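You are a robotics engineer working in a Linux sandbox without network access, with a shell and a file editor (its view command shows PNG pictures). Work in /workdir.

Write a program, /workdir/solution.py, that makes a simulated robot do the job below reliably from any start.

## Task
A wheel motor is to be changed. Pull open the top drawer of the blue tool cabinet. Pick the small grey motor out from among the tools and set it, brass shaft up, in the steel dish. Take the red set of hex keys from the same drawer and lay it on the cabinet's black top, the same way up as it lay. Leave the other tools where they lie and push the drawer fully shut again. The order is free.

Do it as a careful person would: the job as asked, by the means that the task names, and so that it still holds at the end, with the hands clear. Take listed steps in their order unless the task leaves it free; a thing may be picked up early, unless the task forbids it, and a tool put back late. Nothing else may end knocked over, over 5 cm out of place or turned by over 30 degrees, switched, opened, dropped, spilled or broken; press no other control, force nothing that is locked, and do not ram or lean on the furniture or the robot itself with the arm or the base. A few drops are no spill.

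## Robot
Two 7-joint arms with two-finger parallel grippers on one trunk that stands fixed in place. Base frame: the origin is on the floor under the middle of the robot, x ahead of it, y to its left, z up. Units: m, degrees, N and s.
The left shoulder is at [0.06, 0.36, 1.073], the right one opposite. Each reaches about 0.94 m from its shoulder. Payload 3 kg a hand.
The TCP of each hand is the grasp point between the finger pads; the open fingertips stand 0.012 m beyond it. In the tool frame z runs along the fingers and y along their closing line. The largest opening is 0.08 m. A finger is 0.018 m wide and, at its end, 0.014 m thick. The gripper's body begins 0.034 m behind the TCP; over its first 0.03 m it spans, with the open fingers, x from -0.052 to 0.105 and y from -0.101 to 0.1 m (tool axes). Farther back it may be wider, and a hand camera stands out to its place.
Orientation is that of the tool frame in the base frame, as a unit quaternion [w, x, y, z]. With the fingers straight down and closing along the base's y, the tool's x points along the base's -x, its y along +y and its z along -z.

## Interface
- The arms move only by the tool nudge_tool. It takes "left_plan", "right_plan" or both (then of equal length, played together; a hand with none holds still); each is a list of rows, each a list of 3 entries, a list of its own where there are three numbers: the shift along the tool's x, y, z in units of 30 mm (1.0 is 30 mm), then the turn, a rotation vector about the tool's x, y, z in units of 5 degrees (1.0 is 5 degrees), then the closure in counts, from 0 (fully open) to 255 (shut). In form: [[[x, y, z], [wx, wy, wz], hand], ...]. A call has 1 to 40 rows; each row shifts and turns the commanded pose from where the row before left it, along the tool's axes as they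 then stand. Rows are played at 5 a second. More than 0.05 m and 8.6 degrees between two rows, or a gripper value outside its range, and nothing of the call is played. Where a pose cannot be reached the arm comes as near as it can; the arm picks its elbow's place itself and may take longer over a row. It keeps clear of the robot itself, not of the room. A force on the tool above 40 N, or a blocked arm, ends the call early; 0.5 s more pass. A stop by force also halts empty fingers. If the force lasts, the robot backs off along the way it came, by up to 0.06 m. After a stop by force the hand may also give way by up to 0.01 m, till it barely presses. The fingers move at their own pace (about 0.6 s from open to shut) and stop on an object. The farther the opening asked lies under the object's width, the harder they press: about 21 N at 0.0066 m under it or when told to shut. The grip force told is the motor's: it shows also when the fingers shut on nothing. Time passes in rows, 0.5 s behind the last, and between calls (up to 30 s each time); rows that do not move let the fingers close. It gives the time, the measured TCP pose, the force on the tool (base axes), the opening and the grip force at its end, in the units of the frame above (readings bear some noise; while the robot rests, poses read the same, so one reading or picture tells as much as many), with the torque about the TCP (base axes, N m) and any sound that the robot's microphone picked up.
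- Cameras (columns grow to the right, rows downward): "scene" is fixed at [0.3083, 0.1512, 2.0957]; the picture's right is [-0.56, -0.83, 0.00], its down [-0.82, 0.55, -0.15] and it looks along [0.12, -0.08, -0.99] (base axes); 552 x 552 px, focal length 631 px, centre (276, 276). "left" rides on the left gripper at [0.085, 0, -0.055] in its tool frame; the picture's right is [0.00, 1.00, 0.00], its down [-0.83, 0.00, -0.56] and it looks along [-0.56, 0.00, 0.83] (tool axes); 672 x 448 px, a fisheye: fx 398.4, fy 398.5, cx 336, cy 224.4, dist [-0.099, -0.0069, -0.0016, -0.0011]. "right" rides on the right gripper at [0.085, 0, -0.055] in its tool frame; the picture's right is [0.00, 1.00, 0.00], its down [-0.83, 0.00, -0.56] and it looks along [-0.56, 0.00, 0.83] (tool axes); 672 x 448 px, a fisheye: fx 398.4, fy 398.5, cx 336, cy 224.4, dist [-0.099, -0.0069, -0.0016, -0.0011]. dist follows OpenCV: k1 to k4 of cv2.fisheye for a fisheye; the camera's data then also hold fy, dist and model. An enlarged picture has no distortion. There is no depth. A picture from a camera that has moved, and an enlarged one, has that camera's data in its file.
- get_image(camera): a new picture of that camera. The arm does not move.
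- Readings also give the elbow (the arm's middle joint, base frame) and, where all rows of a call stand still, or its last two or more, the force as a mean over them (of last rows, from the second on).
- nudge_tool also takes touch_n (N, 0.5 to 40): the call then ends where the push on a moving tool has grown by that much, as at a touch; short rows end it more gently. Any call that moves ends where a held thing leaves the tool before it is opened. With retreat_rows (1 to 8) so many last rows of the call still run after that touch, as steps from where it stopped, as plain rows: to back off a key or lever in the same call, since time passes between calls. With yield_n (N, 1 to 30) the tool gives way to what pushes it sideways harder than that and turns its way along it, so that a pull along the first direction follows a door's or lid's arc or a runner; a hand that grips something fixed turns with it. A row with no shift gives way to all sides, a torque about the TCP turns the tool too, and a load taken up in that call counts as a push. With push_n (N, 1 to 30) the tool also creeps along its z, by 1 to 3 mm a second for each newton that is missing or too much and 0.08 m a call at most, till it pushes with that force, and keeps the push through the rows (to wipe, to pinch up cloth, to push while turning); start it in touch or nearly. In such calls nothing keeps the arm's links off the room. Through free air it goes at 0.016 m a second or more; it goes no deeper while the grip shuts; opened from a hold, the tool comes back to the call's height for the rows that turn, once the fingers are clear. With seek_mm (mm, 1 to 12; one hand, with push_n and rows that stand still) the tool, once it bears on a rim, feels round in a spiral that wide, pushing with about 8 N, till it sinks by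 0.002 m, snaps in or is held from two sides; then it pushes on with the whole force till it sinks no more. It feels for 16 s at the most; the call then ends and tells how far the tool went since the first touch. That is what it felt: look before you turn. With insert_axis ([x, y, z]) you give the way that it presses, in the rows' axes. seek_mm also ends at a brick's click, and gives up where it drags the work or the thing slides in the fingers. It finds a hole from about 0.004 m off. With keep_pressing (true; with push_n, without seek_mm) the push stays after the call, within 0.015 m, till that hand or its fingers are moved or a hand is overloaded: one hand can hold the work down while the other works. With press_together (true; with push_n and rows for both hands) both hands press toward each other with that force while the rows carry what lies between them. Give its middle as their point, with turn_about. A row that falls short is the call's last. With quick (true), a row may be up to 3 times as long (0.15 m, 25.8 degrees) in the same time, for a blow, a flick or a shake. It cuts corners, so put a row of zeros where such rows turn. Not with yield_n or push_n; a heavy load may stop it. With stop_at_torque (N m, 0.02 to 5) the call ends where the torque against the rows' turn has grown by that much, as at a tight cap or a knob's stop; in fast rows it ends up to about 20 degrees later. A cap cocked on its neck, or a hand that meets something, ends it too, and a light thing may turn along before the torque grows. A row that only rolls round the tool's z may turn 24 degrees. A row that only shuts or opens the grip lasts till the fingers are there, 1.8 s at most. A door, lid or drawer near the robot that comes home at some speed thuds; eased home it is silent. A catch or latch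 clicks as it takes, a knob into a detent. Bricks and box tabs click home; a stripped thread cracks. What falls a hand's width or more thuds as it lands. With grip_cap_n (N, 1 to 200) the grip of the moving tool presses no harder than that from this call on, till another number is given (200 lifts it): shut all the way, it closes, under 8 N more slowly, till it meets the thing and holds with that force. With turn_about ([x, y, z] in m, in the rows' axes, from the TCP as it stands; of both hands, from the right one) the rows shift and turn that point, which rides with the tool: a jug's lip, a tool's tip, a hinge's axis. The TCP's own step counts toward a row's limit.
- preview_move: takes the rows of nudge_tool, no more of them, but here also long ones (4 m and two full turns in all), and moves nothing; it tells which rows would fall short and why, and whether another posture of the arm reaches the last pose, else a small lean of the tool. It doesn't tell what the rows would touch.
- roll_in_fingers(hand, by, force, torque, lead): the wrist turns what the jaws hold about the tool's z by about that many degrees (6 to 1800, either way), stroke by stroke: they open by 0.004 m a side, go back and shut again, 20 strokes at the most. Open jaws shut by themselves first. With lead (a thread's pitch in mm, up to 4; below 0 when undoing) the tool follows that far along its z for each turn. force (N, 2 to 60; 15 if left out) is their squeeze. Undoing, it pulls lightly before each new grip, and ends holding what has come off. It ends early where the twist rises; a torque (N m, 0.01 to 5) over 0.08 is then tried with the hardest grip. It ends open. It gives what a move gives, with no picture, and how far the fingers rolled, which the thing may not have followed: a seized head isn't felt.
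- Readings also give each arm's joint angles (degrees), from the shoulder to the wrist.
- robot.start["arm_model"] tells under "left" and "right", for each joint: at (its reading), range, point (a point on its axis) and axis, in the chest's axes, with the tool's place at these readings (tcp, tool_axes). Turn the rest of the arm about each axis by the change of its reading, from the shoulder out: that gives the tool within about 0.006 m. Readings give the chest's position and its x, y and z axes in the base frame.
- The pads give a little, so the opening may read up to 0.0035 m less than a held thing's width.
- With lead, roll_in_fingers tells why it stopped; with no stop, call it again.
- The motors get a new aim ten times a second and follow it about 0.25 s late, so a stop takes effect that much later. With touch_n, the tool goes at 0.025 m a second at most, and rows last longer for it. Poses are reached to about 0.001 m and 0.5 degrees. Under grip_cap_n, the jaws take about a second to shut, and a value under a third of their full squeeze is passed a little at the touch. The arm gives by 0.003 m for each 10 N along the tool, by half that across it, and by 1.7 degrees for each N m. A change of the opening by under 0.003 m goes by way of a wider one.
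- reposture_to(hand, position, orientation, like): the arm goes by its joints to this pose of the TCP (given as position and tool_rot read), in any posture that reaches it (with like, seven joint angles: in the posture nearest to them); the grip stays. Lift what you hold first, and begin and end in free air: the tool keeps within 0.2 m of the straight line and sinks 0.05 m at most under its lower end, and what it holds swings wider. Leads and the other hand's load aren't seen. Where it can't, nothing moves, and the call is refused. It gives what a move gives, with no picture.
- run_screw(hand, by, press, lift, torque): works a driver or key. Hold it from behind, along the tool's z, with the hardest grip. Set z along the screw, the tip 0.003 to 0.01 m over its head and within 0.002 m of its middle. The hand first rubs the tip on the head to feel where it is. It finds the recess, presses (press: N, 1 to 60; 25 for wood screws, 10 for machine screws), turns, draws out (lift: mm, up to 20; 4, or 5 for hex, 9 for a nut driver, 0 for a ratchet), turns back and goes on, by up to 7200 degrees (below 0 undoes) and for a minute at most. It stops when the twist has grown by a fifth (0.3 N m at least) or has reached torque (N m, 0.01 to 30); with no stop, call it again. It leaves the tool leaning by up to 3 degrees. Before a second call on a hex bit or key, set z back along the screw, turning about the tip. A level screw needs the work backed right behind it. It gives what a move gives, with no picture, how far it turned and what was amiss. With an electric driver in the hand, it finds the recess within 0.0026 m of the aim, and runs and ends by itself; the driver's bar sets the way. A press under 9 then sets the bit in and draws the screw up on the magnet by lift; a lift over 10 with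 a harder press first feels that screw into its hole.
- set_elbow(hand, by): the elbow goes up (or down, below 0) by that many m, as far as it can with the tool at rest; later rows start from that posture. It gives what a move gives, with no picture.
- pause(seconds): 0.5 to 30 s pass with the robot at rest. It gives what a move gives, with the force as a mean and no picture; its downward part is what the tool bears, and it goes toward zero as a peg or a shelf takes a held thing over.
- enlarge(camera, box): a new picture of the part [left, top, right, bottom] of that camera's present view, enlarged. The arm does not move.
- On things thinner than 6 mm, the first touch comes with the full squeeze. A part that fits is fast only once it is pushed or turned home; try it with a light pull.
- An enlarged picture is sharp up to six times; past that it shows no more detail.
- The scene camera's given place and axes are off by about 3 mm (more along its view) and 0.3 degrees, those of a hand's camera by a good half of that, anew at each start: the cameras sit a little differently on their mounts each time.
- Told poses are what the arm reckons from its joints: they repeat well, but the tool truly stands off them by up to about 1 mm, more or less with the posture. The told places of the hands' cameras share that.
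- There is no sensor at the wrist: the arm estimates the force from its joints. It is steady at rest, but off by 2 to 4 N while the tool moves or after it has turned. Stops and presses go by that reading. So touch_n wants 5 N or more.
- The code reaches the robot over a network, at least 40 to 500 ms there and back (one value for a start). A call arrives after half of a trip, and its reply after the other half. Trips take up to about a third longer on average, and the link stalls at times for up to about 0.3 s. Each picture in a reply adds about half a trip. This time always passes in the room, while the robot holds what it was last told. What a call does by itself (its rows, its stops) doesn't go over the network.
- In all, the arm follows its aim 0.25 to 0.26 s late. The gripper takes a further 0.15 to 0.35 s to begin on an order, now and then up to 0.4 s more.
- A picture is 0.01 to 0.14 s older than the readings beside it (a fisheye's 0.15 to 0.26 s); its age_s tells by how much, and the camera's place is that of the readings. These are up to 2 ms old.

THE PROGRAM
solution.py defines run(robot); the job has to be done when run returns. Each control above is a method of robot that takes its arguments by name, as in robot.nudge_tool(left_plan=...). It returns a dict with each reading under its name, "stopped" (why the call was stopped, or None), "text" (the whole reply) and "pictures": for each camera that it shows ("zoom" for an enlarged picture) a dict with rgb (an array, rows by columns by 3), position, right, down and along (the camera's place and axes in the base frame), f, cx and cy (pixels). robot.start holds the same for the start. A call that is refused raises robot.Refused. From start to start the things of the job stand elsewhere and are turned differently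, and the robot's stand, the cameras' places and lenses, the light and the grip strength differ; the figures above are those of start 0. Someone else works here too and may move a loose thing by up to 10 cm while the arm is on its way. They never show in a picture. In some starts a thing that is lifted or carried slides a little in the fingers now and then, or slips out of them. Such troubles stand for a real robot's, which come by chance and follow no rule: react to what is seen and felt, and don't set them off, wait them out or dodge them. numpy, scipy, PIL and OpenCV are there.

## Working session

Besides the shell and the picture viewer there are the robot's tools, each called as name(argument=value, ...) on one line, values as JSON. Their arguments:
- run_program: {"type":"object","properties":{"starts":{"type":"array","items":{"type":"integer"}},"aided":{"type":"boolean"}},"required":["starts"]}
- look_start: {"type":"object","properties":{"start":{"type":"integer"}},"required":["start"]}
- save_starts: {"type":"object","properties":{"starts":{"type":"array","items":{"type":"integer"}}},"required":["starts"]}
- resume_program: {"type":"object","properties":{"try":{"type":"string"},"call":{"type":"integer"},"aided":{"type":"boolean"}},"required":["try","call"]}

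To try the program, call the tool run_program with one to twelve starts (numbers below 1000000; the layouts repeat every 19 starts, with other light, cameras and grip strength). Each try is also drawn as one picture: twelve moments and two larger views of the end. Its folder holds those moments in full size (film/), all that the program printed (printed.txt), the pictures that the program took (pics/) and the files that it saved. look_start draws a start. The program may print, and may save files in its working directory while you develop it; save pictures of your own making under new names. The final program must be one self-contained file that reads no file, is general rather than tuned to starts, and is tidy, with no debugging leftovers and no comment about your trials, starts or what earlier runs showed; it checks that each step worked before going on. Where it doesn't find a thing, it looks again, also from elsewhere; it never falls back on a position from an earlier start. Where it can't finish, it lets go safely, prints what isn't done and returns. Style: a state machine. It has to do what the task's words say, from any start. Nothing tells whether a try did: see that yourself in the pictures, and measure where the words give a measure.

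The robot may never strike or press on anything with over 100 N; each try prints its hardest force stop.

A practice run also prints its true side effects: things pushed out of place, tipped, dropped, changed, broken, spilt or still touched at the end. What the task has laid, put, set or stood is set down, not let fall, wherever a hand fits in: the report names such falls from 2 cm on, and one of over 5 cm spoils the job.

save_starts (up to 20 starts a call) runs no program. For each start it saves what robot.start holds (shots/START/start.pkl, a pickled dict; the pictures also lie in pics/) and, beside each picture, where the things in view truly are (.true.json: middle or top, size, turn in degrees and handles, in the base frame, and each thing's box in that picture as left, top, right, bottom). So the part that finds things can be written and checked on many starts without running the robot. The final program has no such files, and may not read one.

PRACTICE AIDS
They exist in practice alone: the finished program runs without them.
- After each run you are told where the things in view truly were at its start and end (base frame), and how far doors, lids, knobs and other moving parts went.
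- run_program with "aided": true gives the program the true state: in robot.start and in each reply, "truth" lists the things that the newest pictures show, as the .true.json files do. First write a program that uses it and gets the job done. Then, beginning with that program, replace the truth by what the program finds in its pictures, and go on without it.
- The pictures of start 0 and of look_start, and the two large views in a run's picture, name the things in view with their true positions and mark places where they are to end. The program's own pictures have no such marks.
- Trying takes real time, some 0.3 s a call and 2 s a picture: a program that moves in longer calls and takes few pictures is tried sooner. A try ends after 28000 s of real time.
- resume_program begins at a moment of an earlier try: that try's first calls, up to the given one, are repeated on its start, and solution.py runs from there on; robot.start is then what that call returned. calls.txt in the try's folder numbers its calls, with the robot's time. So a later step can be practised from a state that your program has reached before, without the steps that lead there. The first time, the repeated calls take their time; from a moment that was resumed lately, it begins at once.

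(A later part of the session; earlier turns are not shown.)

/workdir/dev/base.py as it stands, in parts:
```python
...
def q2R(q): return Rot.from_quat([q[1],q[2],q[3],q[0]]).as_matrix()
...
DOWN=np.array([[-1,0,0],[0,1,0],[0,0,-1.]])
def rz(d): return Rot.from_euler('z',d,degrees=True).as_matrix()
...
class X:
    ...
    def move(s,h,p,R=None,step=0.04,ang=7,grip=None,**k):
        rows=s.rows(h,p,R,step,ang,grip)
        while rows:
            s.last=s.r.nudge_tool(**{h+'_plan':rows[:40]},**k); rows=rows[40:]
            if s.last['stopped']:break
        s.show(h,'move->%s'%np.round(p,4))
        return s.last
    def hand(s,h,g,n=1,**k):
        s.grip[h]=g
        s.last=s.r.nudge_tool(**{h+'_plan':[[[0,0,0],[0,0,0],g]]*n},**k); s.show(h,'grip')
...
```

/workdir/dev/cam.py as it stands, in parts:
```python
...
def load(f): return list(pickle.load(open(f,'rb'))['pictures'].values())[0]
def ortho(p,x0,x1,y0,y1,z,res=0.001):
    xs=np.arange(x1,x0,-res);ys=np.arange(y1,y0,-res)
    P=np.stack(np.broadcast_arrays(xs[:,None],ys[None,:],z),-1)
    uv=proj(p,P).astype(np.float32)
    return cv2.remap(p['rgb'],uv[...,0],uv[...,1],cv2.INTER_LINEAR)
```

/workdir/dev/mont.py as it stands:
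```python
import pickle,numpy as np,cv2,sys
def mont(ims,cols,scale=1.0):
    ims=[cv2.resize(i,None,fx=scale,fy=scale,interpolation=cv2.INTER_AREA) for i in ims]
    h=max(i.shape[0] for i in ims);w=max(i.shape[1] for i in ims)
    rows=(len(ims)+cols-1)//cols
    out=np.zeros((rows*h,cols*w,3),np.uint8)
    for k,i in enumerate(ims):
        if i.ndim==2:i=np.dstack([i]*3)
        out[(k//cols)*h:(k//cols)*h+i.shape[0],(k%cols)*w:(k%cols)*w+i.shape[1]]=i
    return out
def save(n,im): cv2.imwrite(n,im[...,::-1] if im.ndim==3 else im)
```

run_program(starts=[0,10,11,12,13,14,15,16,17,18], aided=true)

```text
start 0: the program ran to its end; ended at 45 s after 23 calls; force stops 0; side effects: none; picture: runs/005_start0/film.png
truly, at the start (base frame, m): top tool cabinet drawer middle [0.761, 0.1, 0.872], slid to 0.0 (shut 0.0, open 0.375); weigh dish top [0.755, 0.209, 0.971], turned -173.0 degrees; tool cabinet top top [0.86, 0.1, 0.96], turned -90.0 degrees; weighing dish middle [0.755, 0.209, 0.977], turned -173.0 degrees; ring binder middle [0.92, 0.38, 1.119], turned -90.0 degrees
truly, at the end (base frame, m): top tool cabinet drawer middle [0.4, 0.1, 0.872], slid to 0.361 (shut 0.0, open 0.375); spare wheel motor middle [0.359, 0.029, 0.865], turned -84.0 degrees; weigh dish top [0.755, 0.209, 0.971], turned -173.0 degrees; hex key set middle [0.368, -0.077, 0.866], turned 116.0 degrees; tool cabinet top top [0.86, 0.1, 0.96], turned -90.0 degrees
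truly, parts that move: top tool cabinet drawer slides from 0 (shut) to 375 (open) mm: 0 at the start, 0 to 361 on the way, 361 at the end; second tool cabinet drawer slides from 0 (shut) to 375 (open) mm: 0 at the start, 0 to 0 on the way, 0 at the end; third tool cabinet drawer slides from 0 (shut) to 375 (open) mm: 0 at the start, 0 to 0 on the way, 0 at the end; fourth tool cabinet drawer slides from 0 (shut) to 375 (open) mm: 0 at the start, 0 to 0 on the way, 0 at the end; motor shaft turns from 0 (shut) to 360 (open) degrees: 0 at the start, 0 to 0 on the way, 0 at the end

start 10: the program ran to its end; ended at 42 s after 23 calls; force stops 0; side effects: none; picture: runs/005_start10/film.png
truly, at the start (base frame, m): top tool cabinet drawer middle [0.761, 0.1, 0.872], slid to 0.0 (shut 0.0, open 0.375); weigh dish top [0.849, 0.04, 0.971], turned -76.0 degrees; tool cabinet top top [0.86, 0.1, 0.96], turned -90.0 degrees; weighing dish middle [0.849, 0.04, 0.977], turned -76.0 degrees; solder reel middle [0.95, -0.1, 0.972], turned 180.0 degrees; ring binder middle [0.92, 0.38, 1.119], turned -90.0 degrees; second tool cabinet drawer middle [0.761, 0.1, 0.779], slid to 0.0 (shut 0.0, open 0.375); solder reel middle [1.0, -0.17, 0.972], turned 180.0 degrees
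truly, at the end (base frame, m): top tool cabinet drawer middle [0.401, 0.1, 0.872], slid to 0.3602 (shut 0.0, open 0.375); spare wheel motor middle [0.423, -0.01, 0.865], turned -14.0 degrees; weigh dish top [0.849, 0.04, 0.971], turned -76.0 degrees; hex key set middle [0.428, -0.147, 0.866], turned -134.0 degrees; tool cabinet top top [0.86, 0.1, 0.96], turned -90.0 degrees
truly, parts that move: top tool cabinet drawer slides from 0 (shut) to 375 (open) mm: 0 at the start, 0 to 360.2 on the way, 360.2 at the end; second tool cabinet drawer slides from 0 (shut) to 375 (open) mm: 0 at the start, 0 to 0 on the way, 0 at the end; third tool cabinet drawer slides from 0 (shut) to 375 (open) mm: 0 at the start, 0 to 0 on the way, 0 at the end; fourth tool cabinet drawer slides from 0 (shut) to 375 (open) mm: 0 at the start, 0 to 0 on the way, 0 at the end; motor shaft turns from 0 (shut) to 360 (open) degrees: -0 at the start, -0 to -0 on the way, -0 at the end

start 11: the program ran to its end; ended at 43 s after 23 calls; force stops 0; side effects: none; picture: runs/005_start11/film.png
truly, at the start (base frame, m): top tool cabinet drawer middle [0.761, 0.0, 0.872], slid to 0.0 (shut 0.0, open 0.375); weigh dish top [0.858, 0.1, 0.971], turned -154.0 degrees; tool cabinet top top [0.86, 0.0, 0.96], turned -90.0 degrees; ring binder middle [0.92, 0.28, 1.119], turned -90.0 degrees; weighing dish middle [0.858, 0.1, 0.977], turned -154.0 degrees
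truly, at the end (base frame, m): top tool cabinet drawer middle [0.401, 0.0, 0.872], slid to 0.3607 (shut 0.0, open 0.375); spare wheel motor middle [0.367, 0.085, 0.865], turned -63.0 degrees; weigh dish top [0.858, 0.1, 0.971], turned -154.0 degrees; hex key set middle [0.438, -0.067, 0.866], turned 113.0 degrees; tool cabinet top top [0.86, 0.0, 0.96], turned -90.0 degrees
truly, parts that move: top tool cabinet drawer slides from 0 (shut) to 375 (open) mm: 0 at the start, 0 to 360.7 on the way, 360.7 at the end; second tool cabinet drawer slides from 0 (shut) to 375 (open) mm: 0 at the start, 0 to 0 on the way, 0 at the end; third tool cabinet drawer slides from 0 (shut) to 375 (open) mm: 0 at the start, 0 to 0 on the way, 0 at the end; fourth tool cabinet drawer slides from 0 (shut) to 375 (open) mm: 0 at the start, 0 to 0 on the way, 0 at the end; motor shaft turns from 0 (shut) to 360 (open) degrees: -0 at the start, -0 to -0 on the way, -0 at the end

start 12: the program ran to its end; ended at 45 s after 23 calls; force stops 0; side effects: none; picture: runs/005_start12/film.png
truly, at the start (base frame, m): top tool cabinet drawer middle [0.761, 0.05, 0.872], slid to 0.0 (shut 0.0, open 0.375); weigh dish top [0.71, 0.115, 0.971], turned 111.0 degrees; tool cabinet top top [0.86, 0.05, 0.96], turned -90.0 degrees; weighing dish middle [0.71, 0.115, 0.977], turned 111.0 degrees; ring binder middle [0.92, 0.33, 1.119], turned -90.0 degrees; solder reel middle [0.95, -0.15, 0.972], turned 180.0 degrees
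truly, at the end (base frame, m): top tool cabinet drawer middle [0.4, 0.05, 0.872], slid to 0.3614 (shut 0.0, open 0.375); spare wheel motor middle [0.357, 0.04, 0.865], turned -10.0 degrees; weigh dish top [0.71, 0.115, 0.971], turned 111.0 degrees; hex key set middle [0.396, -0.208, 0.866], turned -27.0 degrees; tool cabinet top top [0.86, 0.05, 0.96], turned -90.0 degrees
truly, parts that move: top tool cabinet drawer slides from 0 (shut) to 375 (open) mm: 0 at the start, 0 to 361.4 on the way, 361.4 at the end; second tool cabinet drawer slides from 0 (shut) to 375 (open) mm: 0 at the start, 0 to 0 on the way, 0 at the end; third tool cabinet drawer slides from 0 (shut) to 375 (open) mm: 0 at the start, 0 to 0 on the way, 0 at the end; fourth tool cabinet drawer slides from 0 (shut) to 375 (open) mm: 0 at the start, 0 to 0 on the way, 0 at the end; motor shaft turns from 0 (shut) to 360 (open) degrees: -0 at the start, -0 to -0 on the way, -0 at the end

start 13: the program ran to its end; ended at 43 s after 23 calls; force stops 0; side effects: none; picture: runs/005_start13/film.png
truly, at the start (base frame, m): top tool cabinet drawer middle [0.711, 0.05, 0.872], slid to 0.0 (shut 0.0, open 0.375); weigh dish top [0.653, -0.006, 0.971], turned -19.0 degrees; tool cabinet top top [0.81, 0.05, 0.96], turned -90.0 degrees; weighing dish middle [0.653, -0.006, 0.977], turned -19.0 degrees; ring binder middle [0.87, 0.33, 1.119], turned -90.0 degrees; second tool cabinet drawer middle [0.711, 0.05, 0.779], slid to 0.0 (shut 0.0, open 0.375); solder reel middle [0.9, -0.15, 0.972], turned 180.0 degrees
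truly, at the end (base frame, m): top tool cabinet drawer middle [0.351, 0.05, 0.872], slid to 0.3602 (shut 0.0, open 0.375); spare wheel motor middle [0.281, -0.069, 0.865], turned -105.0 degrees; weigh dish top [0.653, -0.006, 0.971], turned -19.0 degrees; hex key set middle [0.318, -0.162, 0.866], turned 171.0 degrees; tool cabinet top top [0.81, 0.05, 0.96], turned -90.0 degrees
truly, parts that move: top tool cabinet drawer slides from 0 (shut) to 375 (open) mm: 0 at the start, 0 to 360.2 on the way, 360.2 at the end; second tool cabinet drawer slides from 0 (shut) to 375 (open) mm: 0 at the start, 0 to 0 on the way, 0 at the end; third tool cabinet drawer slides from 0 (shut) to 375 (open) mm: 0 at the start, 0 to 0 on the way, 0 at the end; fourth tool cabinet drawer slides from 0 (shut) to 375 (open) mm: 0 at the start, 0 to 0 on the way, 0 at the end; motor shaft turns from 0 (shut) to 360 (open) degrees: 0 at the start, 0 to 0 on the way, 0 at the end

start 14: the program ran to its end; ended at 43 s after 23 calls; force stops 0; side effects: none; picture: runs/005_start14/film.png
truly, at the start (base frame, m): top tool cabinet drawer middle [0.761, 0.05, 0.872], slid to 0.0 (shut 0.0, open 0.375); weigh dish top [0.848, 0.007, 0.971], turned -74.0 degrees; tool cabinet top top [0.86, 0.05, 0.96], turned -90.0 degrees; ring binder middle [0.92, 0.33, 1.119], turned -90.0 degrees; weighing dish middle [0.848, 0.007, 0.977], turned -74.0 degrees
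truly, at the end (base frame, m): top tool cabinet drawer middle [0.4, 0.05, 0.872], slid to 0.361 (shut 0.0, open 0.375); spare wheel motor middle [0.352, -0.005, 0.865], turned 178.0 degrees; weigh dish top [0.848, 0.007, 0.971], turned -74.0 degrees; hex key set middle [0.409, -0.167, 0.866], turned 139.0 degrees; tool cabinet top top [0.86, 0.05, 0.96], turned -90.0 degrees
truly, parts that move: top tool cabinet drawer slides from 0 (shut) to 375 (open) mm: 0 at the start, 0 to 361 on the way, 361 at the end; second tool cabinet drawer slides from 0 (shut) to 375 (open) mm: 0 at the start, 0 to 0 on the way, 0 at the end; third tool cabinet drawer slides from 0 (shut) to 375 (open) mm: 0 at the start, 0 to 0 on the way, 0 at the end; fourth tool cabinet drawer slides from 0 (shut) to 375 (open) mm: 0 at the start, 0 to 0 on the way, 0 at the end; motor shaft turns from 0 (shut) to 360 (open) degrees: 0 at the start, 0 to 0 on the way, 0 at the end

start 15: the program ran to its end; ended at 45 s after 23 calls; force stops 0; side effects: none; picture: runs/005_start15/film.png
truly, at the start (base frame, m): top tool cabinet drawer middle [0.711, 0.0, 0.872], slid to 0.0 (shut 0.0, open 0.375); weigh dish top [0.679, 0.047, 0.971], turned 71.0 degrees; tool cabinet top top [0.81, 0.0, 0.96], turned -90.0 degrees; weighing dish middle [0.679, 0.047, 0.977], turned 71.0 degrees; ring binder middle [0.87, 0.28, 1.119], turned -90.0 degrees
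truly, at the end (base frame, m): top tool cabinet drawer middle [0.351, 0.0, 0.872], slid to 0.3604 (shut 0.0, open 0.375); spare wheel motor middle [0.302, -0.125, 0.865], turned 152.0 degrees; weigh dish top [0.679, 0.047, 0.971], turned 71.0 degrees; hex key set middle [0.341, -0.198, 0.866], turned -176.0 degrees; tool cabinet top top [0.81, 0.0, 0.96], turned -90.0 degrees
truly, parts that move: top tool cabinet drawer slides from 0 (shut) to 375 (open) mm: 0 at the start, 0 to 360.4 on the way, 360.4 at the end; second tool cabinet drawer slides from 0 (shut) to 375 (open) mm: 0 at the start, 0 to 0 on the way, 0 at the end; third tool cabinet drawer slides from 0 (shut) to 375 (open) mm: 0 at the start, 0 to 0 on the way, 0 at the end; fourth tool cabinet drawer slides from 0 (shut) to 375 (open) mm: 0 at the start, 0 to 0 on the way, 0 at the end; motor shaft turns from 0 (shut) to 360 (open) degrees: 0 at the start, 0 to 0 on the way, 0 at the end

start 16: the program ran to its end; ended at 43 s after 23 calls; force stops 0; side effects: none; picture: runs/005_start16/film.png
truly, at the start (base frame, m): top tool cabinet drawer middle [0.761, 0.1, 0.872], slid to 0.0 (shut 0.0, open 0.375); weigh dish top [0.858, 0.125, 0.971], turned 101.0 degrees; tool cabinet top top [0.86, 0.1, 0.96], turned -90.0 degrees; solder reel middle [0.95, -0.1, 0.972], turned 180.0 degrees; solder reel middle [1.0, -0.17, 0.972], turned 180.0 degrees
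truly, at the end (base frame, m): top tool cabinet drawer middle [0.4, 0.1, 0.872], slid to 0.361 (shut 0.0, open 0.375); spare wheel motor middle [0.369, 0.089, 0.865], turned -124.0 degrees; weigh dish top [0.858, 0.125, 0.971], turned 101.0 degrees; hex key set middle [0.442, -0.109, 0.866], turned 65.0 degrees; tool cabinet top top [0.86, 0.1, 0.96], turned -90.0 degrees
truly, parts that move: top tool cabinet drawer slides from 0 (shut) to 375 (open) mm: 0 at the start, 0 to 361 on the way, 361 at the end; second tool cabinet drawer slides from 0 (shut) to 375 (open) mm: 0 at the start, 0 to 0 on the way, 0 at the end; third tool cabinet drawer slides from 0 (shut) to 375 (open) mm: 0 at the start, 0 to 0 on the way, 0 at the end; fourth tool cabinet drawer slides from 0 (shut) to 375 (open) mm: 0 at the start, 0 to 0 on the way, 0 at the end; motor shaft turns from 0 (shut) to 360 (open) degrees: 0 at the start, 0 to 0 on the way, 0 at the end

start 17: the program ran to its end; ended at 42 s after 23 calls; force stops 0; side effects: none; picture: runs/005_start17/film.png
truly, at the start (base frame, m): top tool cabinet drawer middle [0.761, 0.1, 0.872], slid to 0.0 (shut 0.0, open 0.375); weigh dish top [0.72, 0.213, 0.971], turned 90.0 degrees; tool cabinet top top [0.86, 0.1, 0.96], turned -90.0 degrees; weighing dish middle [0.72, 0.213, 0.977], turned 90.0 degrees; ring binder middle [0.92, 0.38, 1.119], turned -90.0 degrees; solder reel middle [0.95, -0.1, 0.972], turned 180.0 degrees
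truly, at the end (base frame, m): top tool cabinet drawer middle [0.401, 0.1, 0.872], slid to 0.3604 (shut 0.0, open 0.375); spare wheel motor middle [0.41, 0.031, 0.865], turned 15.0 degrees; weigh dish top [0.72, 0.213, 0.971], turned 90.0 degrees; hex key set middle [0.441, -0.108, 0.866], turned -32.0 degrees; tool cabinet top top [0.86, 0.1, 0.96], turned -90.0 degrees
truly, parts that move: top tool cabinet drawer slides from 0 (shut) to 375 (open) mm: 0 at the start, 0 to 360.4 on the way, 360.4 at the end; second tool cabinet drawer slides from 0 (shut) to 375 (open) mm: 0 at the start, 0 to 0 on the way, 0 at the end; third tool cabinet drawer slides from 0 (shut) to 375 (open) mm: 0 at the start, 0 to 0 on the way, 0 at the end; fourth tool cabinet drawer slides from 0 (shut) to 375 (open) mm: 0 at the start, 0 to 0 on the way, 0 at the end; motor shaft turns from 0 (shut) to 360 (open) degrees: -0 at the start, -0 to -0 on the way, -0 at the end

start 18: the program ran to its end; ended at 49 s after 23 calls; force stops 0; side effects: none; picture: runs/005_start18/film.png
truly, at the start (base frame, m): top tool cabinet drawer middle [0.711, 0.2, 0.872], slid to 0.0 (shut 0.0, open 0.375); weigh dish top [0.776, 0.182, 0.971], turned -9.0 degrees; tool cabinet top top [0.81, 0.2, 0.96], turned -90.0 degrees; weighing dish middle [0.776, 0.182, 0.977], turned -9.0 degrees; solder reel middle [0.9, 0.0, 0.972], turned 180.0 degrees
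truly, at the end (base frame, m): top tool cabinet drawer middle [0.35, 0.2, 0.872], slid to 0.3613 (shut 0.0, open 0.375); spare wheel motor middle [0.274, 0.016, 0.865], turned 151.0 degrees; weigh dish top [0.776, 0.182, 0.971], turned -9.0 degrees; hex key set middle [0.427, 0.107, 0.866], turned -11.0 degrees; tool cabinet top top [0.81, 0.2, 0.96], turned -90.0 degrees
truly, parts that move: top tool cabinet drawer slides from 0 (shut) to 375 (open) mm: 0 at the start, 0 to 361.3 on the way, 361.3 at the end; second tool cabinet drawer slides from 0 (shut) to 375 (open) mm: 0 at the start, 0 to 0 on the way, 0 at the end; third tool cabinet drawer slides from 0 (shut) to 375 (open) mm: 0 at the start, 0 to 0 on the way, 0 at the end; fourth tool cabinet drawer slides from 0 (shut) to 375 (open) mm: 0 at the start, 0 to 0 on the way, 0 at the end; motor shaft turns from 0 (shut) to 360 (open) degrees: 0 at the start, 0 to 0 on the way, 0 at the end
```

```bash
cd /workdir; cat > dev/data.py <<'E'
import glob,pickle,numpy as np
def rd(i): return (glob.glob(f'/workdir/runs/004_start{i}')+glob.glob(f'/workdir/runs/005_start{i}'))[0]
def full(i,n): return pickle.load(open(f'{rd(i)}/{n}.pkl','rb'))
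def pic(i,n): return list(full(i,n)['pictures'].values())[0]
def truth(i,names=('s1','s2','t1','m1','k1','e','d1')):
    T={}
    for n in names: T.update({t['name']:t for t in full(i,n)['truth']})
    return T
E
python3 -c "
import sys;sys.path.insert(0,'dev')
from mont import *;from cam import *;from data import *
ims=[]
for i in range(19):
    T=truth(i);hx,cy,_=T['top tool cabinet drawer']['handles'][0]
    ims.append(ortho(pic(i,'d1'),hx-0.02,hx+0.40,cy-0.34,cy+0.34,0.87,0.0015))
    m=T['spare wheel motor'];k=T['hex key set'];t=T['tape measure']
    f=lambda o:(round(o['centre'][0]-hx,3),round(o['centre'][1]-cy,3),o['yaw'],o['tilt'])
    print(i,hx,cy,f(m),f(k),f(t),m['size'],k['size'])
save('dev/m.png',mont(ims,4))
"
```

```text
0 0.237 0.1 (0.122, -0.071, -84.0, 0) (0.131, -0.177, 116.0, 0) (0.225, -0.1, 180.0, 1) [0.046, 0.05, 0.026] [0.105, 0.036, 0.028]
1 0.237 0.0 (0.137, 0.066, -150.0, 0) (0.175, -0.133, 156.0, 0) (0.329, -0.1, 180.0, 1) [0.046, 0.05, 0.026] [0.105, 0.036, 0.028]
2 0.238 0.0 (0.13, -0.247, 116.0, 0) (0.231, -0.185, -89.0, 0) (0.242, -0.1, 180.0, 1) [0.046, 0.05, 0.026] [0.105, 0.036, 0.028]
3 0.236 0.05 (0.144, 0.073, 71.0, 0) (0.194, -0.195, -26.0, 0) (0.337, -0.1, 180.0, 1) [0.046, 0.05, 0.026] [0.105, 0.036, 0.028]
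4 0.237 0.05 (0.08, 0.201, 3.0, 0) (0.128, -0.103, 11.0, 0) (0.273, -0.065, 180.0, 1) [0.046, 0.05, 0.026] [0.105, 0.036, 0.028]
5 0.187 0.0 (0.117, -0.148, -131.0, 0) (0.235, -0.2, -28.0, 0) (0.273, -0.065, 180.0, 1) [0.046, 0.05, 0.026] [0.105, 0.036, 0.028]
6 0.237 0.0 (0.168, -0.035, -139.0, 0) (0.253, -0.219, -88.0, 0) (0.339, -0.1, 180.0, 1) [0.046, 0.05, 0.026] [0.105, 0.036, 0.028]
7 0.236 0.0 (0.215, -0.024, -43.0, 0) (0.112, -0.18, -144.0, 0) (0.208, -0.1, 180.0, 1) [0.046, 0.05, 0.026] [0.105, 0.036, 0.028]
8 0.187 0.05 (0.174, -0.038, 71.0, 0) (0.106, -0.227, 36.0, 0) (0.337, -0.1, 180.0, 1) [0.046, 0.05, 0.026] [0.105, 0.036, 0.028]
9 0.238 0.1 (0.223, -0.203, 55.0, 0) (0.122, -0.087, 3.0, 0) (0.273, -0.064, 180.0, 1) [0.046, 0.05, 0.026] [0.105, 0.036, 0.028]
10 0.238 0.1 (0.185, -0.11, -14.0, 0) (0.19, -0.247, -134.0, 0) (0.273, -0.075, 180.0, 1) [0.046, 0.05, 0.026] [0.105, 0.036, 0.028]
11 0.237 0.0 (0.13, 0.085, -63.0, 0) (0.201, -0.067, 113.0, 0) (0.343, -0.1, 180.0, 1) [0.046, 0.05, 0.026] [0.105, 0.036, 0.028]
12 0.237 0.05 (0.12, -0.01, -10.0, 0) (0.159, -0.258, -27.0, 0) (0.2, -0.1, 180.0, 1) [0.046, 0.05, 0.026] [0.105, 0.036, 0.028]
13 0.188 0.05 (0.093, -0.119, -105.0, 0) (0.13, -0.212, 171.0, 0) (0.273, -0.13, 180.0, 1) [0.046, 0.05, 0.026] [0.105, 0.036, 0.028]
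14 0.237 0.05 (0.115, -0.055, 178.0, 0) (0.172, -0.217, 139.0, 0) (0.312, -0.1, 180.0, 1) [0.046, 0.05, 0.026] [0.105, 0.036, 0.028]
15 0.188 0.0 (0.114, -0.125, 152.0, 0) (0.153, -0.198, -176.0, 0) (0.273, -0.131, 180.0, 1) [0.046, 0.05, 0.026] [0.105, 0.036, 0.028]
16 0.237 0.1 (0.132, -0.011, -124.0, 0) (0.205, -0.209, 65.0, 0) (0.234, -0.1, 180.0, 1) [0.046, 0.05, 0.026] [0.105, 0.036, 0.028]
17 0.238 0.1 (0.172, -0.069, 15.0, 0) (0.203, -0.208, -32.0, 0) (0.273, -0.132, 180.0, 1) [0.046, 0.05, 0.026] [0.105, 0.036, 0.028]
18 0.187 0.2 (0.087, -0.184, 151.0, 0) (0.24, -0.093, -11.0, 0) (0.273, -0.168, 180.0, 1) [0.046, 0.05, 0.026] [0.105, 0.036, 0.028]
```

View /workdir/dev/m.png

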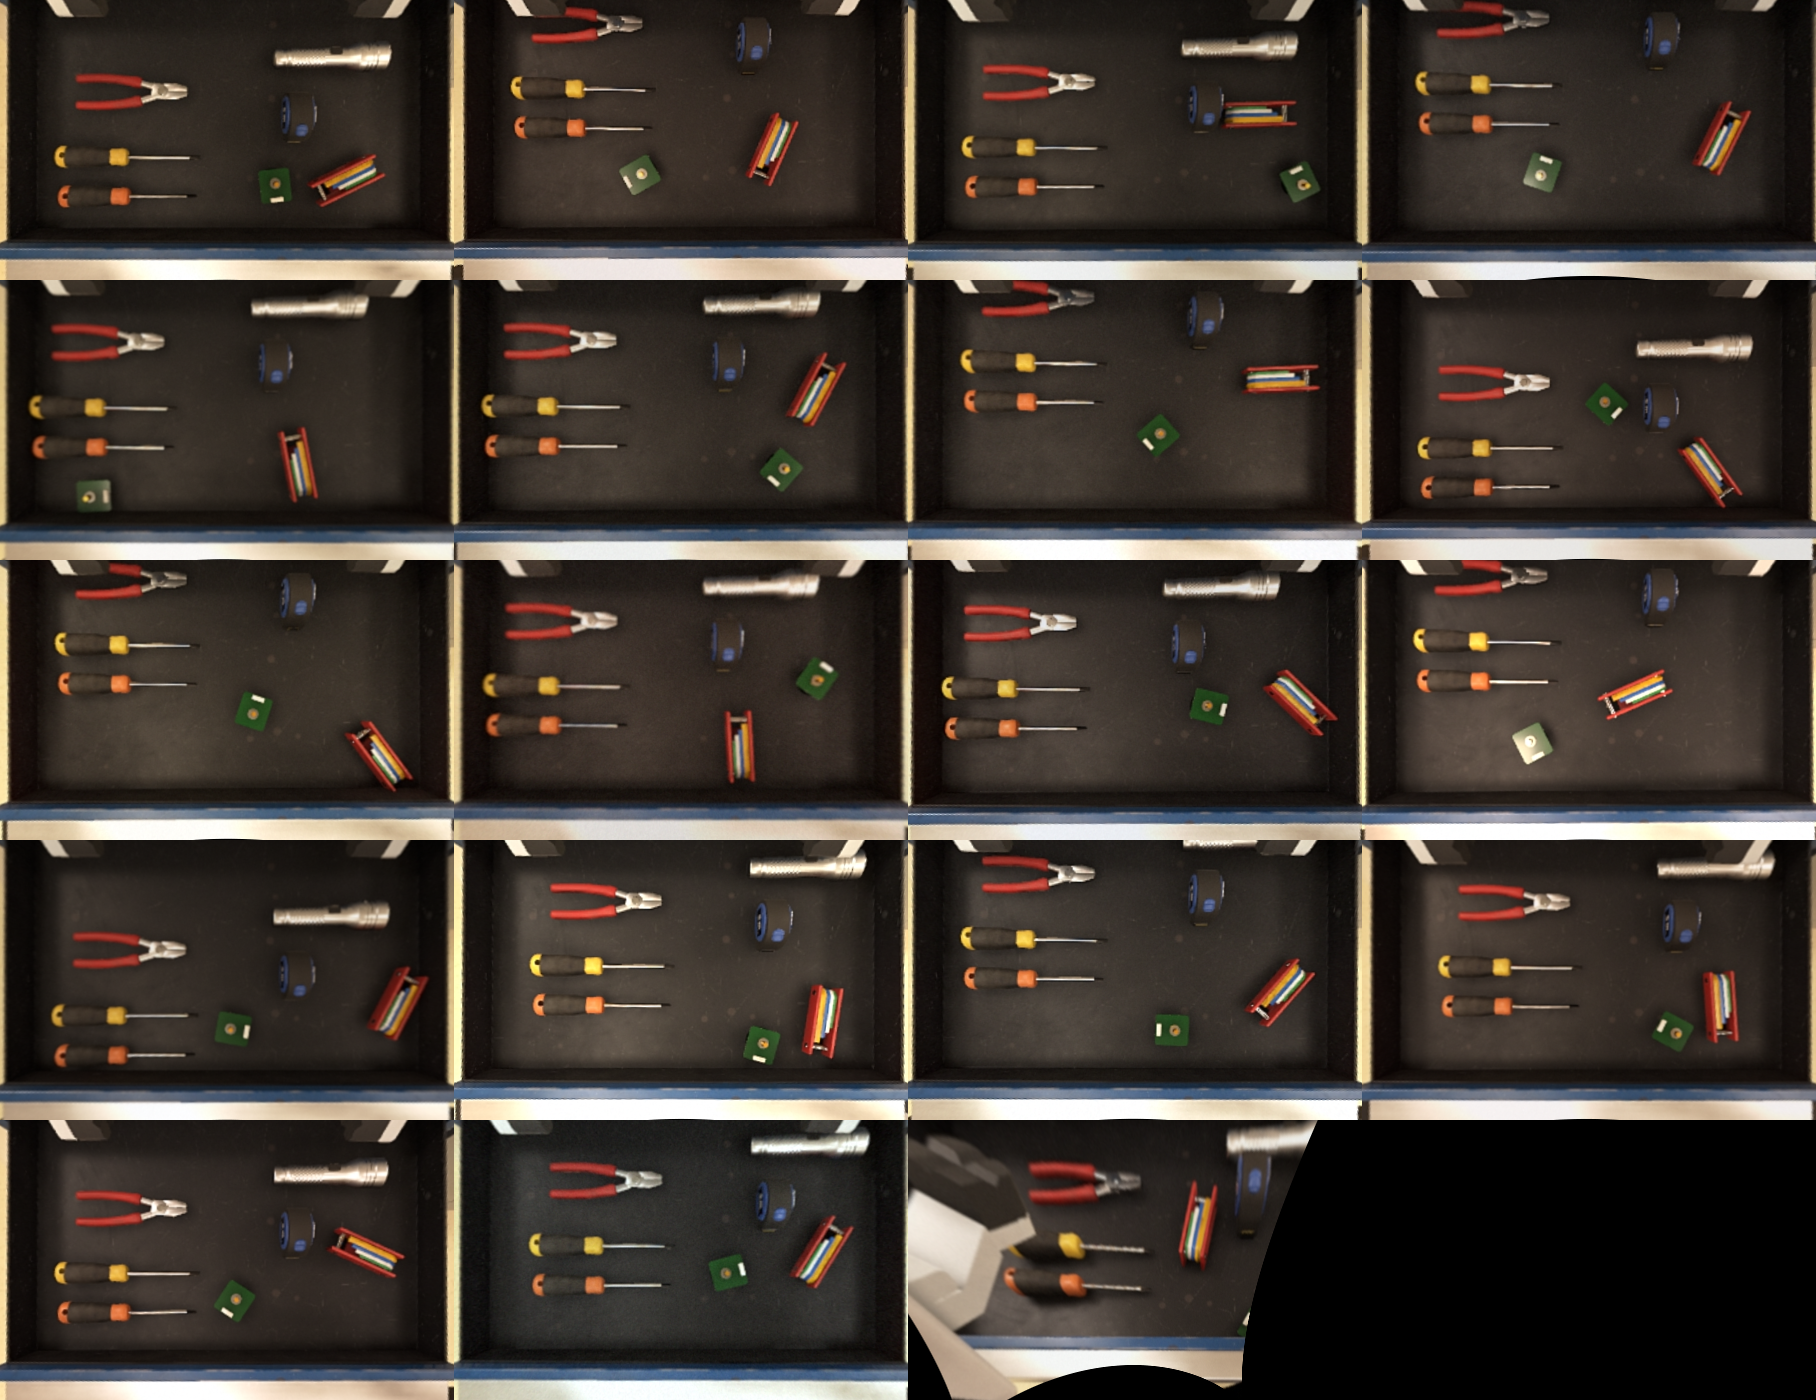

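```bash
cd /workdir; cat runs/005_start0/calls.txt | tr '\n' ';'; cat dev/base.py > solution.py; cat >> solution.py <<'E'
def lookat(cam,target,downhint):
    a=np.array(target,float)-cam;a/=np.linalg.norm(a)
    d=np.array(downhint,float);d-=a*(d@a);d/=np.linalg.norm(d)
    r=np.cross(d,a)
    C=np.array([[0,1,0],[-0.8275,0,-0.5615],[-0.5615,0,0.8275]]).T
    R=np.c_[r,d,a]@C.T
    R=Rot.from_matrix(R).as_matrix()
    return np.array(cam)-R@[0.085,0,-0.055],R
def run(robot):
    x=X(robot)
    p,R=lookat(np.array([0.5,0.3,1.25]),[0.5,-0.1,1.25],[0,0,-1])
    x.move('left',p+[0,0.1,0],R); x.move('left',p,R)
    for k,(yaw,g) in enumerate(((0,0),(90,0),(90,255),(90,128))):
        x.move('right',[0.5,0.0,1.21],rz(yaw)@DOWN,grip=g); x.hand('right',g)
        pickle.dump(x.last,open(f'p{k}.pkl','wb'))
        x.pic('left',f'g{k}',[156,44,516,404])
    x.move('left',[0.25,0.68,1.3],rz(60)@DOWN)
    x.hand('right',0)
    p,R=lookat(np.array([0.36,0.20,0.99]),[0.36,0.0,0.86],[0,0,-1])
    x.move('right',p+[0,0,0.1],R);x.move('right',p+[0,0,0.04],R)
    x.pic('right','o1',[236,124,436,324])
    x.pic('right','o2')
E
```

```text
1 4.2 s nudge_tool;2 6.1 s nudge_tool;3 6.3 s get_image;4 6.6 s get_image;5 10.8 s nudge_tool;6 12.3 s nudge_tool;7 12.4 s get_image;8 14.1 s nudge_tool;9 15.8 s nudge_tool;10 22.6 s nudge_tool;11 24.5 s nudge_tool;12 25.4 s nudge_tool;13 27.1 s nudge_tool;14 31.7 s nudge_tool;15 31.9 s get_image;16 34.1 s nudge_tool;17 34.3 s get_image;18 35.7 s nudge_tool;19 35.9 s get_image;20 39.1 s nudge_tool;21 39.3 s get_image;22 44.4 s nudge_tool;23 44.6 s get_image;
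```

resume_program(try="005_start0", call=14, aided=true)

```text
start 0: the program ran to its end; ended at 62 s after 20 calls; force stops 0; side effects: none; picture: runs/006_start0/film.png
truly, at the start (base frame, m): top tool cabinet drawer middle [0.761, 0.1, 0.872], slid to 0.0 (shut 0.0, open 0.375); weigh dish top [0.755, 0.209, 0.971], turned -173.0 degrees; tool cabinet top top [0.86, 0.1, 0.96], turned -90.0 degrees; weighing dish middle [0.755, 0.209, 0.977], turned -173.0 degrees; ring binder middle [0.92, 0.38, 1.119], turned -90.0 degrees
truly, at the end (base frame, m): top tool cabinet drawer middle [0.4, 0.1, 0.872], slid to 0.361 (shut 0.0, open 0.375); spare wheel motor middle [0.359, 0.029, 0.865], turned -84.0 degrees; weigh dish top [0.755, 0.209, 0.971], turned -173.0 degrees; hex key set middle [0.368, -0.077, 0.866], turned 116.0 degrees; tool cabinet top top [0.86, 0.1, 0.96], turned -90.0 degrees; motor shaft middle [0.363, 0.03, 0.882], turned to 0.0 degrees (shut 0.0, open 360.0); tape measure middle [0.462, 0.0, 0.886], turned 180.0 degrees; cross screwdriver middle [0.342, 0.25, 0.867], turned -90.0 degrees; pliers middle [0.495, 0.249, 0.86], turned -90.0 degrees; torch middle [0.552, -0.05, 0.874], turned -90.0 degrees; weighing dish middle [0.755, 0.209, 0.977], turned -173.0 degrees
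truly, parts that move: top tool cabinet drawer slides from 0 (shut) to 375 (open) mm: 0 at the start, 0 to 361 on the way, 361 at the end; second tool cabinet drawer slides from 0 (shut) to 375 (open) mm: 0 at the start, 0 to 0 on the way, 0 at the end; third tool cabinet drawer slides from 0 (shut) to 375 (open) mm: 0 at the start, 0 to 0 on the way, 0 at the end; fourth tool cabinet drawer slides from 0 (shut) to 375 (open) mm: 0 at the start, 0 to 0 on the way, 0 at the end; motor shaft turns from 0 (shut) to 360 (open) degrees: 0 at the start, 0 to 0 on the way, 0 at the end
 el [0.1292, -0.3041, 1.387] stop None []
grip t 40.7 right [0.4999, -0.0001, 1.2101] [0.0, -0.002, 1.0, 0.002] F [1.3, -0.9, -0.1] M [-0.06, 0.08, 0.14] op 0.0802 0.1 J [32.4, 1.1, 6.9, 96.8, 0.0, 82.0, 39.1] el [0.1291, -0.3051, 1.387] stop None []
move->[0.5  0.   1.21] t 44.3 right [0.5001, 0.0003, 1.2099] [0.0, -0.706, 0.708, -0.002] F [-2.0, 1.6, -5.4] M [-0.48, -0.11, 0.2] op 0.0802 0.1 J [31.1, 1.2, 8.4, 96.6, -0.5, 82.1, -50.3] el [0.129, -0.304, 1.3872] stop None []
grip t 45.2 right [0.5002, 0.0003, 1.21] [0.0, -0.705, 0.709, -0.003] F [-2.0, 1.9, -5.3] M [-0.5, -0.16, 0.19] op 0.0802 0.0 J [31.1, 1.2, 8.4, 96.6, -0.5, 82.1, -50.1] el [0.129, -0.304, 1.3872] stop None []
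move->[0.5  0.   1.21] t 47.1 right [0.4999, -0.0005, 1.21] [0.0, 0.708, -0.706, -0.001] F [-2.1, 2.0, -5.1] M [-0.46, -0.19, 0.23] op 0.0 16.1 J [31.0, 1.1, 8.3, 96.7, 0.0, 82.3, -50.9] el [0.129, -0.3048, 1.387] stop None []
grip t 48.0 right [0.4999, -0.0005, 1.21] [0.0, 0.708, -0.706, -0.001] F [-1.9, 1.9, -4.9] M [-0.42, -0.14, 0.25] op 0.0 16.0 J [31.0, 1.1, 8.3, 96.7, 0.0, 82.3, -50.9] el [0.129, -0.3048, 1.387] stop None []
move->[0.5  0.   1.21] t 49.8 right [0.5004, 0.0002, 1.21] [0.0, 0.708, -0.706, -0.001] F [-2.3, 1.6, -5.2] M [-0.34, -0.25, 0.26] op 0.0399 0.1 J [31.0, 1.3, 8.3, 96.5, -0.1, 82.3, -50.9] el [0.13, -0.3041, 1.3871] stop None []
grip t 50.7 right [0.5004, 0.0002, 1.21] [0.0, 0.708, -0.706, -0.001] F [-2.3, 1.8, -5.0] M [-0.36, -0.23, 0.24] op 0.0399 0.1 J [31.0, 1.3, 8.3, 96.5, -0.1, 82.3, -50.9] el [0.13, -0.3041, 1.3871] stop None []
move->[0.25 0.68 1.3 ] t 55.5 left [0.2491, 0.6798, 1.2983] [-0.001, -0.502, 0.865, -0.005] F [-0.5, -1.7, 2.1] M [0.33, -0.14, -0.15] op 0.0802 0.1 J [-21.7, -35.2, -24.8, 114.6, -13.6, 98.1, 16.1] el [-0.065, 0.3471, 1.374] stop None []
grip t 57.0 right [0.4998, 0.0005, 1.2102] [0.0, 0.709, -0.705, -0.001] F [-1.9, 1.6, -5.2] M [-0.39, 0.0, 0.23] op 0.0802 0.1 J [31.0, 1.3, 8.4, 96.5, 0.0, 82.3, -50.9] el [0.13, -0.3041, 1.3871] stop None []
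move->[0.36   0.1433 1.0061] t 60.2 right [0.3836, 0.1206, 1.0392] [-0.434, -0.554, 0.558, -0.44] F [0.8, 2.7, -6.1] M [-0.94, 0.03, -0.02] op 0.0802 0.1 J [69.4, 71.6, -1.5, 23.3, -46.9, 151.8, -49.4] el [0.1771, -0.056, 1.0939] stop None []
move->[0.36   0.1433 0.9461] t 61.2 right [0.3825, 0.1211, 1.033] [-0.437, -0.552, 0.554, -0.445] F [1.2, 2.7, -5.3] M [-0.94, 0.07, 0.09] op 0.0802 0.1 J [69.8, 71.0, -2.5, 25.7, -45.4, 151.0, -48.4] el [0.1759, -0.056, 1.098] stop None []
```

```bash
cd /workdir; python3 -c "
import sys;sys.path.insert(0,'dev')
from mont import *;from cam import *
ims=[load(f'runs/006_start0/{n}.pkl') for n in ('g0','g1','g3','o1')]
save('dev/m.png',mont([i['rgb'] for i in ims],2))
"
```

```text
(no output)
```

View /workdir/dev/m.png

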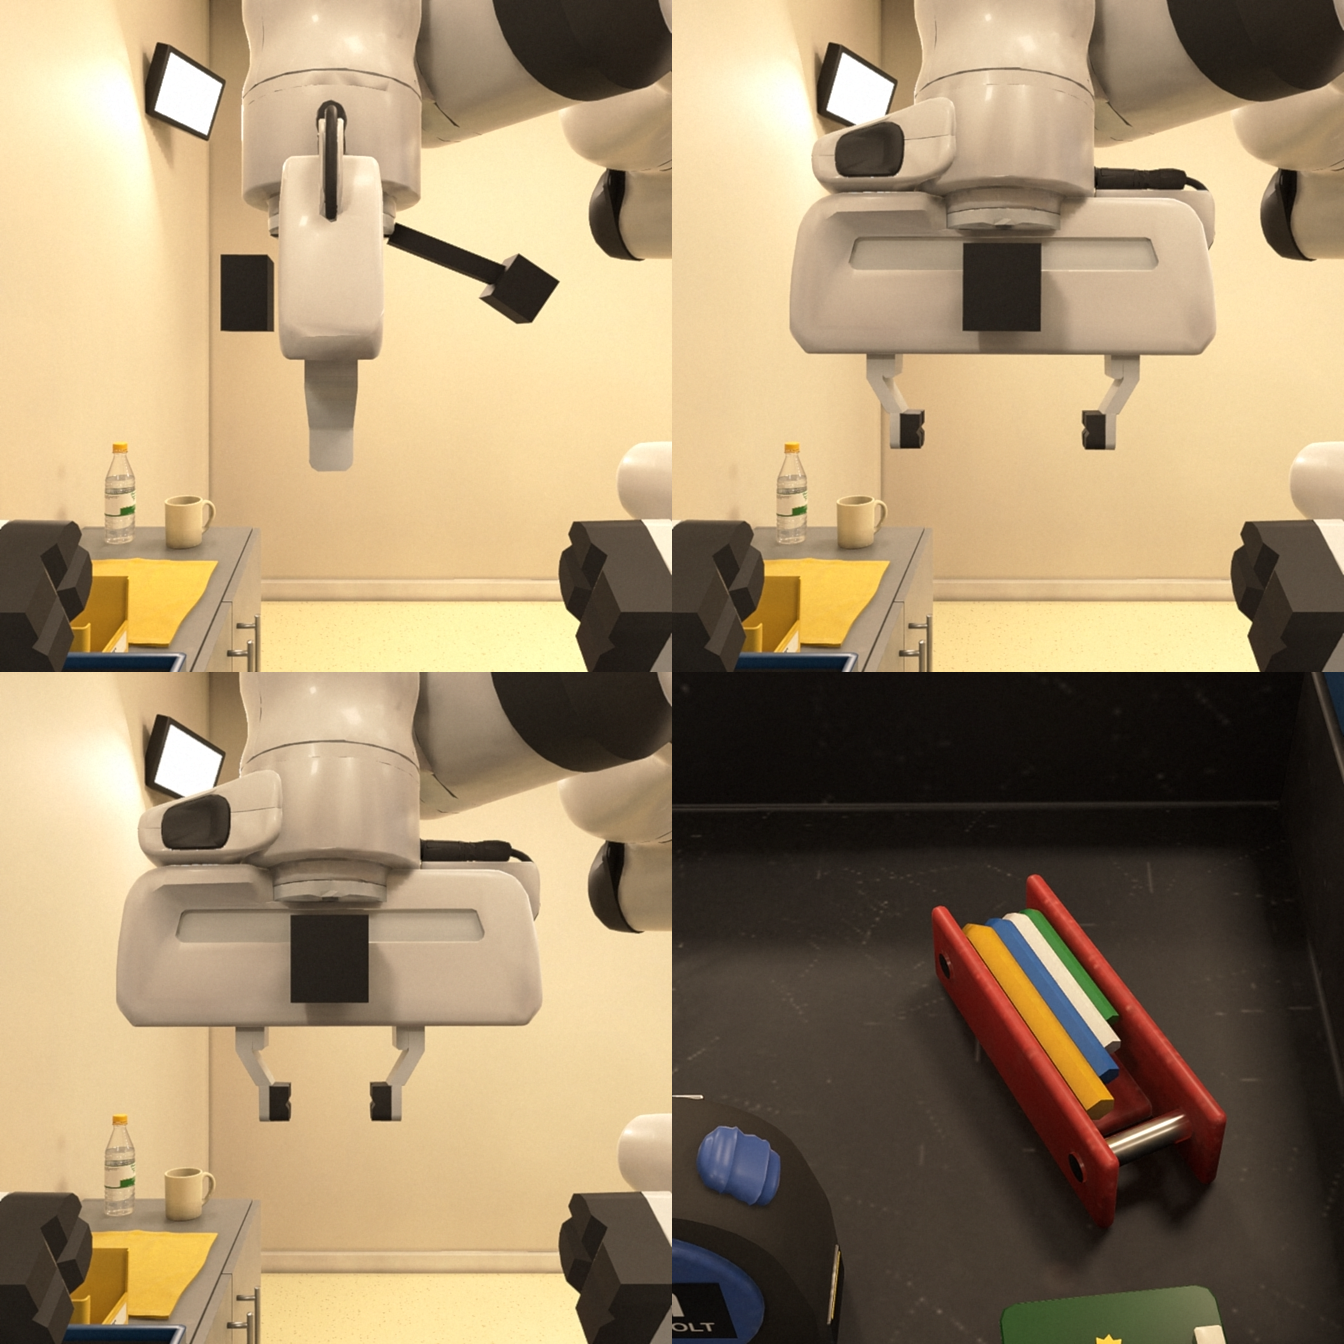

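```bash
cd /workdir; python3 -c "
import sys;sys.path.insert(0,'dev')
from mont import *;from cam import *;from base import *
np.set_printoptions(precision=4,suppress=True)
def tool(k,uv,y):
    p=load(f'runs/006_start0/g{k}.pkl');s=pickle.load(open(f'runs/006_start0/p{k}.pkl','rb'))
    return (onz(p,uv,y,1)-s['right_position'])@q2R(s['right_tool_rot'])
print('body end',tool(0,[(280,350),(383,350),(330,359),(330,157)],0.098))
print('box',tool(0,[(221,331),(268,331),(221,255)],0.016))
print('cam',tool(0,[(530,323),(559,283),(520,254),(490,294)],0.012))
print('finger',tool(0,[(309,468),(353,468),(330,471),(305,365),(358,365)],0.054))
print('wrist',tool(0,[(243,195),(421,195)],0.0))
print('front body',tool(1,[(118,330),(545,330),(130,354),(535,354),(330,354),(135,195)],0.017))
print('box',tool(1,[(291,331),(369,331),(291,243)],0.052))
print('fingers',tool(1,[(219,447),(252,447),(219,410),(194,372),(194,357),(222,357),(410,449),(443,449),(468,372)],0.005))
print('button',tool(1,[(140,160),(160,190),(250,98)],0.06))
p=load('runs/006_start0/o1.pkl')
print('floor edge',onz(p,[(10,803-672),(600,803-672)],0.852))
"
cat dev/base.py > solution.py; cat >> solution.py <<'E'
def lookat(cam,target,downhint):
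    a=np.array(target,float)-cam;a/=np.linalg.norm(a)
    d=np.array(downhint,float);d-=a*(d@a);d/=np.linalg.norm(d)
    r=np.cross(d,a)
    C=np.array([[0,1,0],[-0.8275,0,-0.5615],[-0.5615,0,0.8275]]).T
    R=np.c_[r,d,a]@C.T
    R=Rot.from_matrix(R).as_matrix()
    return np.array(cam)-R@[0.085,0,-0.055],R
def run(robot):
    x=X(robot)
    x.move('right',[0.36,0.029,1.0],rz(6)@DOWN)
    x.pic('right','o0',[236,24,436,224])
    x.move('right',[0.36,0.029,0.92],rz(6)@DOWN,grip=30)
    x.move('right',[0.36,0.029,0.866],rz(6)@DOWN,step=0.01,touch_n=6); print(x.last['text'][-400:])
    x.pic('right','o1')
    x.hand('right',255)
    x.move('right',[0.36,0.029,1.0],rz(6)@DOWN,step=0.02)
    x.pic('right','o2')
    p,R=lookat(np.array([0.5,0.25,1.2]),[0.5,-0.1,1.2],[0,0,-1])
    x.move('left',p+[0,0.1,0],R); x.move('left',p,R)
    for k,(yaw,z) in enumerate(((90,1.2),(70,1.27))):
        x.move('right',[0.5,0.0,z],rz(yaw)@DOWN)
        pickle.dump(x.last,open(f'p{k}.pkl','wb'))
        v=int(224-398*np.arctan((z-1.2)/0.25))
        x.pic('left',f'g{k}',[266,v-70,406,v+70])
E
```

```text
body end [[-0.0195  0.0982 -0.0358]
 [ 0.0152  0.0983 -0.0359]
 [-0.0027  0.0982 -0.0328]
 [-0.0028  0.0985 -0.101 ]]
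box [[-0.0548  0.0161 -0.0432]
 [-0.0325  0.0161 -0.0433]
 [-0.0548  0.0162 -0.0793]]
cam [[ 0.0931  0.0127 -0.0474]
 [ 0.107   0.0128 -0.0667]
 [ 0.0882  0.0128 -0.0806]
 [ 0.0739  0.0126 -0.0613]]
finger [[-0.0114  0.054   0.0135]
 [ 0.0067  0.0541  0.0135]
 [-0.0028  0.054   0.0147]
 [-0.0131  0.0542 -0.0288]
 [ 0.0087  0.0543 -0.0289]]
wrist [[-0.0468  0.0004 -0.1116]
 [ 0.0423  0.0007 -0.1117]]
front body [[-0.0171 -0.1029 -0.0434]
 [-0.016   0.0989 -0.0446]
 [-0.0171 -0.0971 -0.0321]
 [-0.016   0.0942 -0.0333]
 [-0.0166 -0.0027 -0.0327]
 [-0.0168 -0.0952 -0.1072]]
box [[-0.0516 -0.0184 -0.0433]
 [-0.0514  0.0139 -0.0435]
 [-0.0515 -0.0186 -0.0797]]
fingers [[-0.0051 -0.0572  0.0139]
 [-0.005  -0.041   0.0138]
 [-0.005  -0.0573 -0.0043]
 [-0.005  -0.0698 -0.023 ]
 [-0.005  -0.0698 -0.0304]
 [-0.0049 -0.056  -0.0305]
 [-0.0046  0.0368  0.0143]
 [-0.0045  0.0531  0.0142]
 [-0.0042  0.0652 -0.0238]]
button [[-0.0597 -0.0787 -0.1114]
 [-0.0597 -0.0706 -0.0994]
 [-0.0593 -0.0348 -0.1365]]
floor edge [[ 0.5006 -0.2007  0.852 ]
 [ 0.2933 -0.1984  0.852 ]]
```

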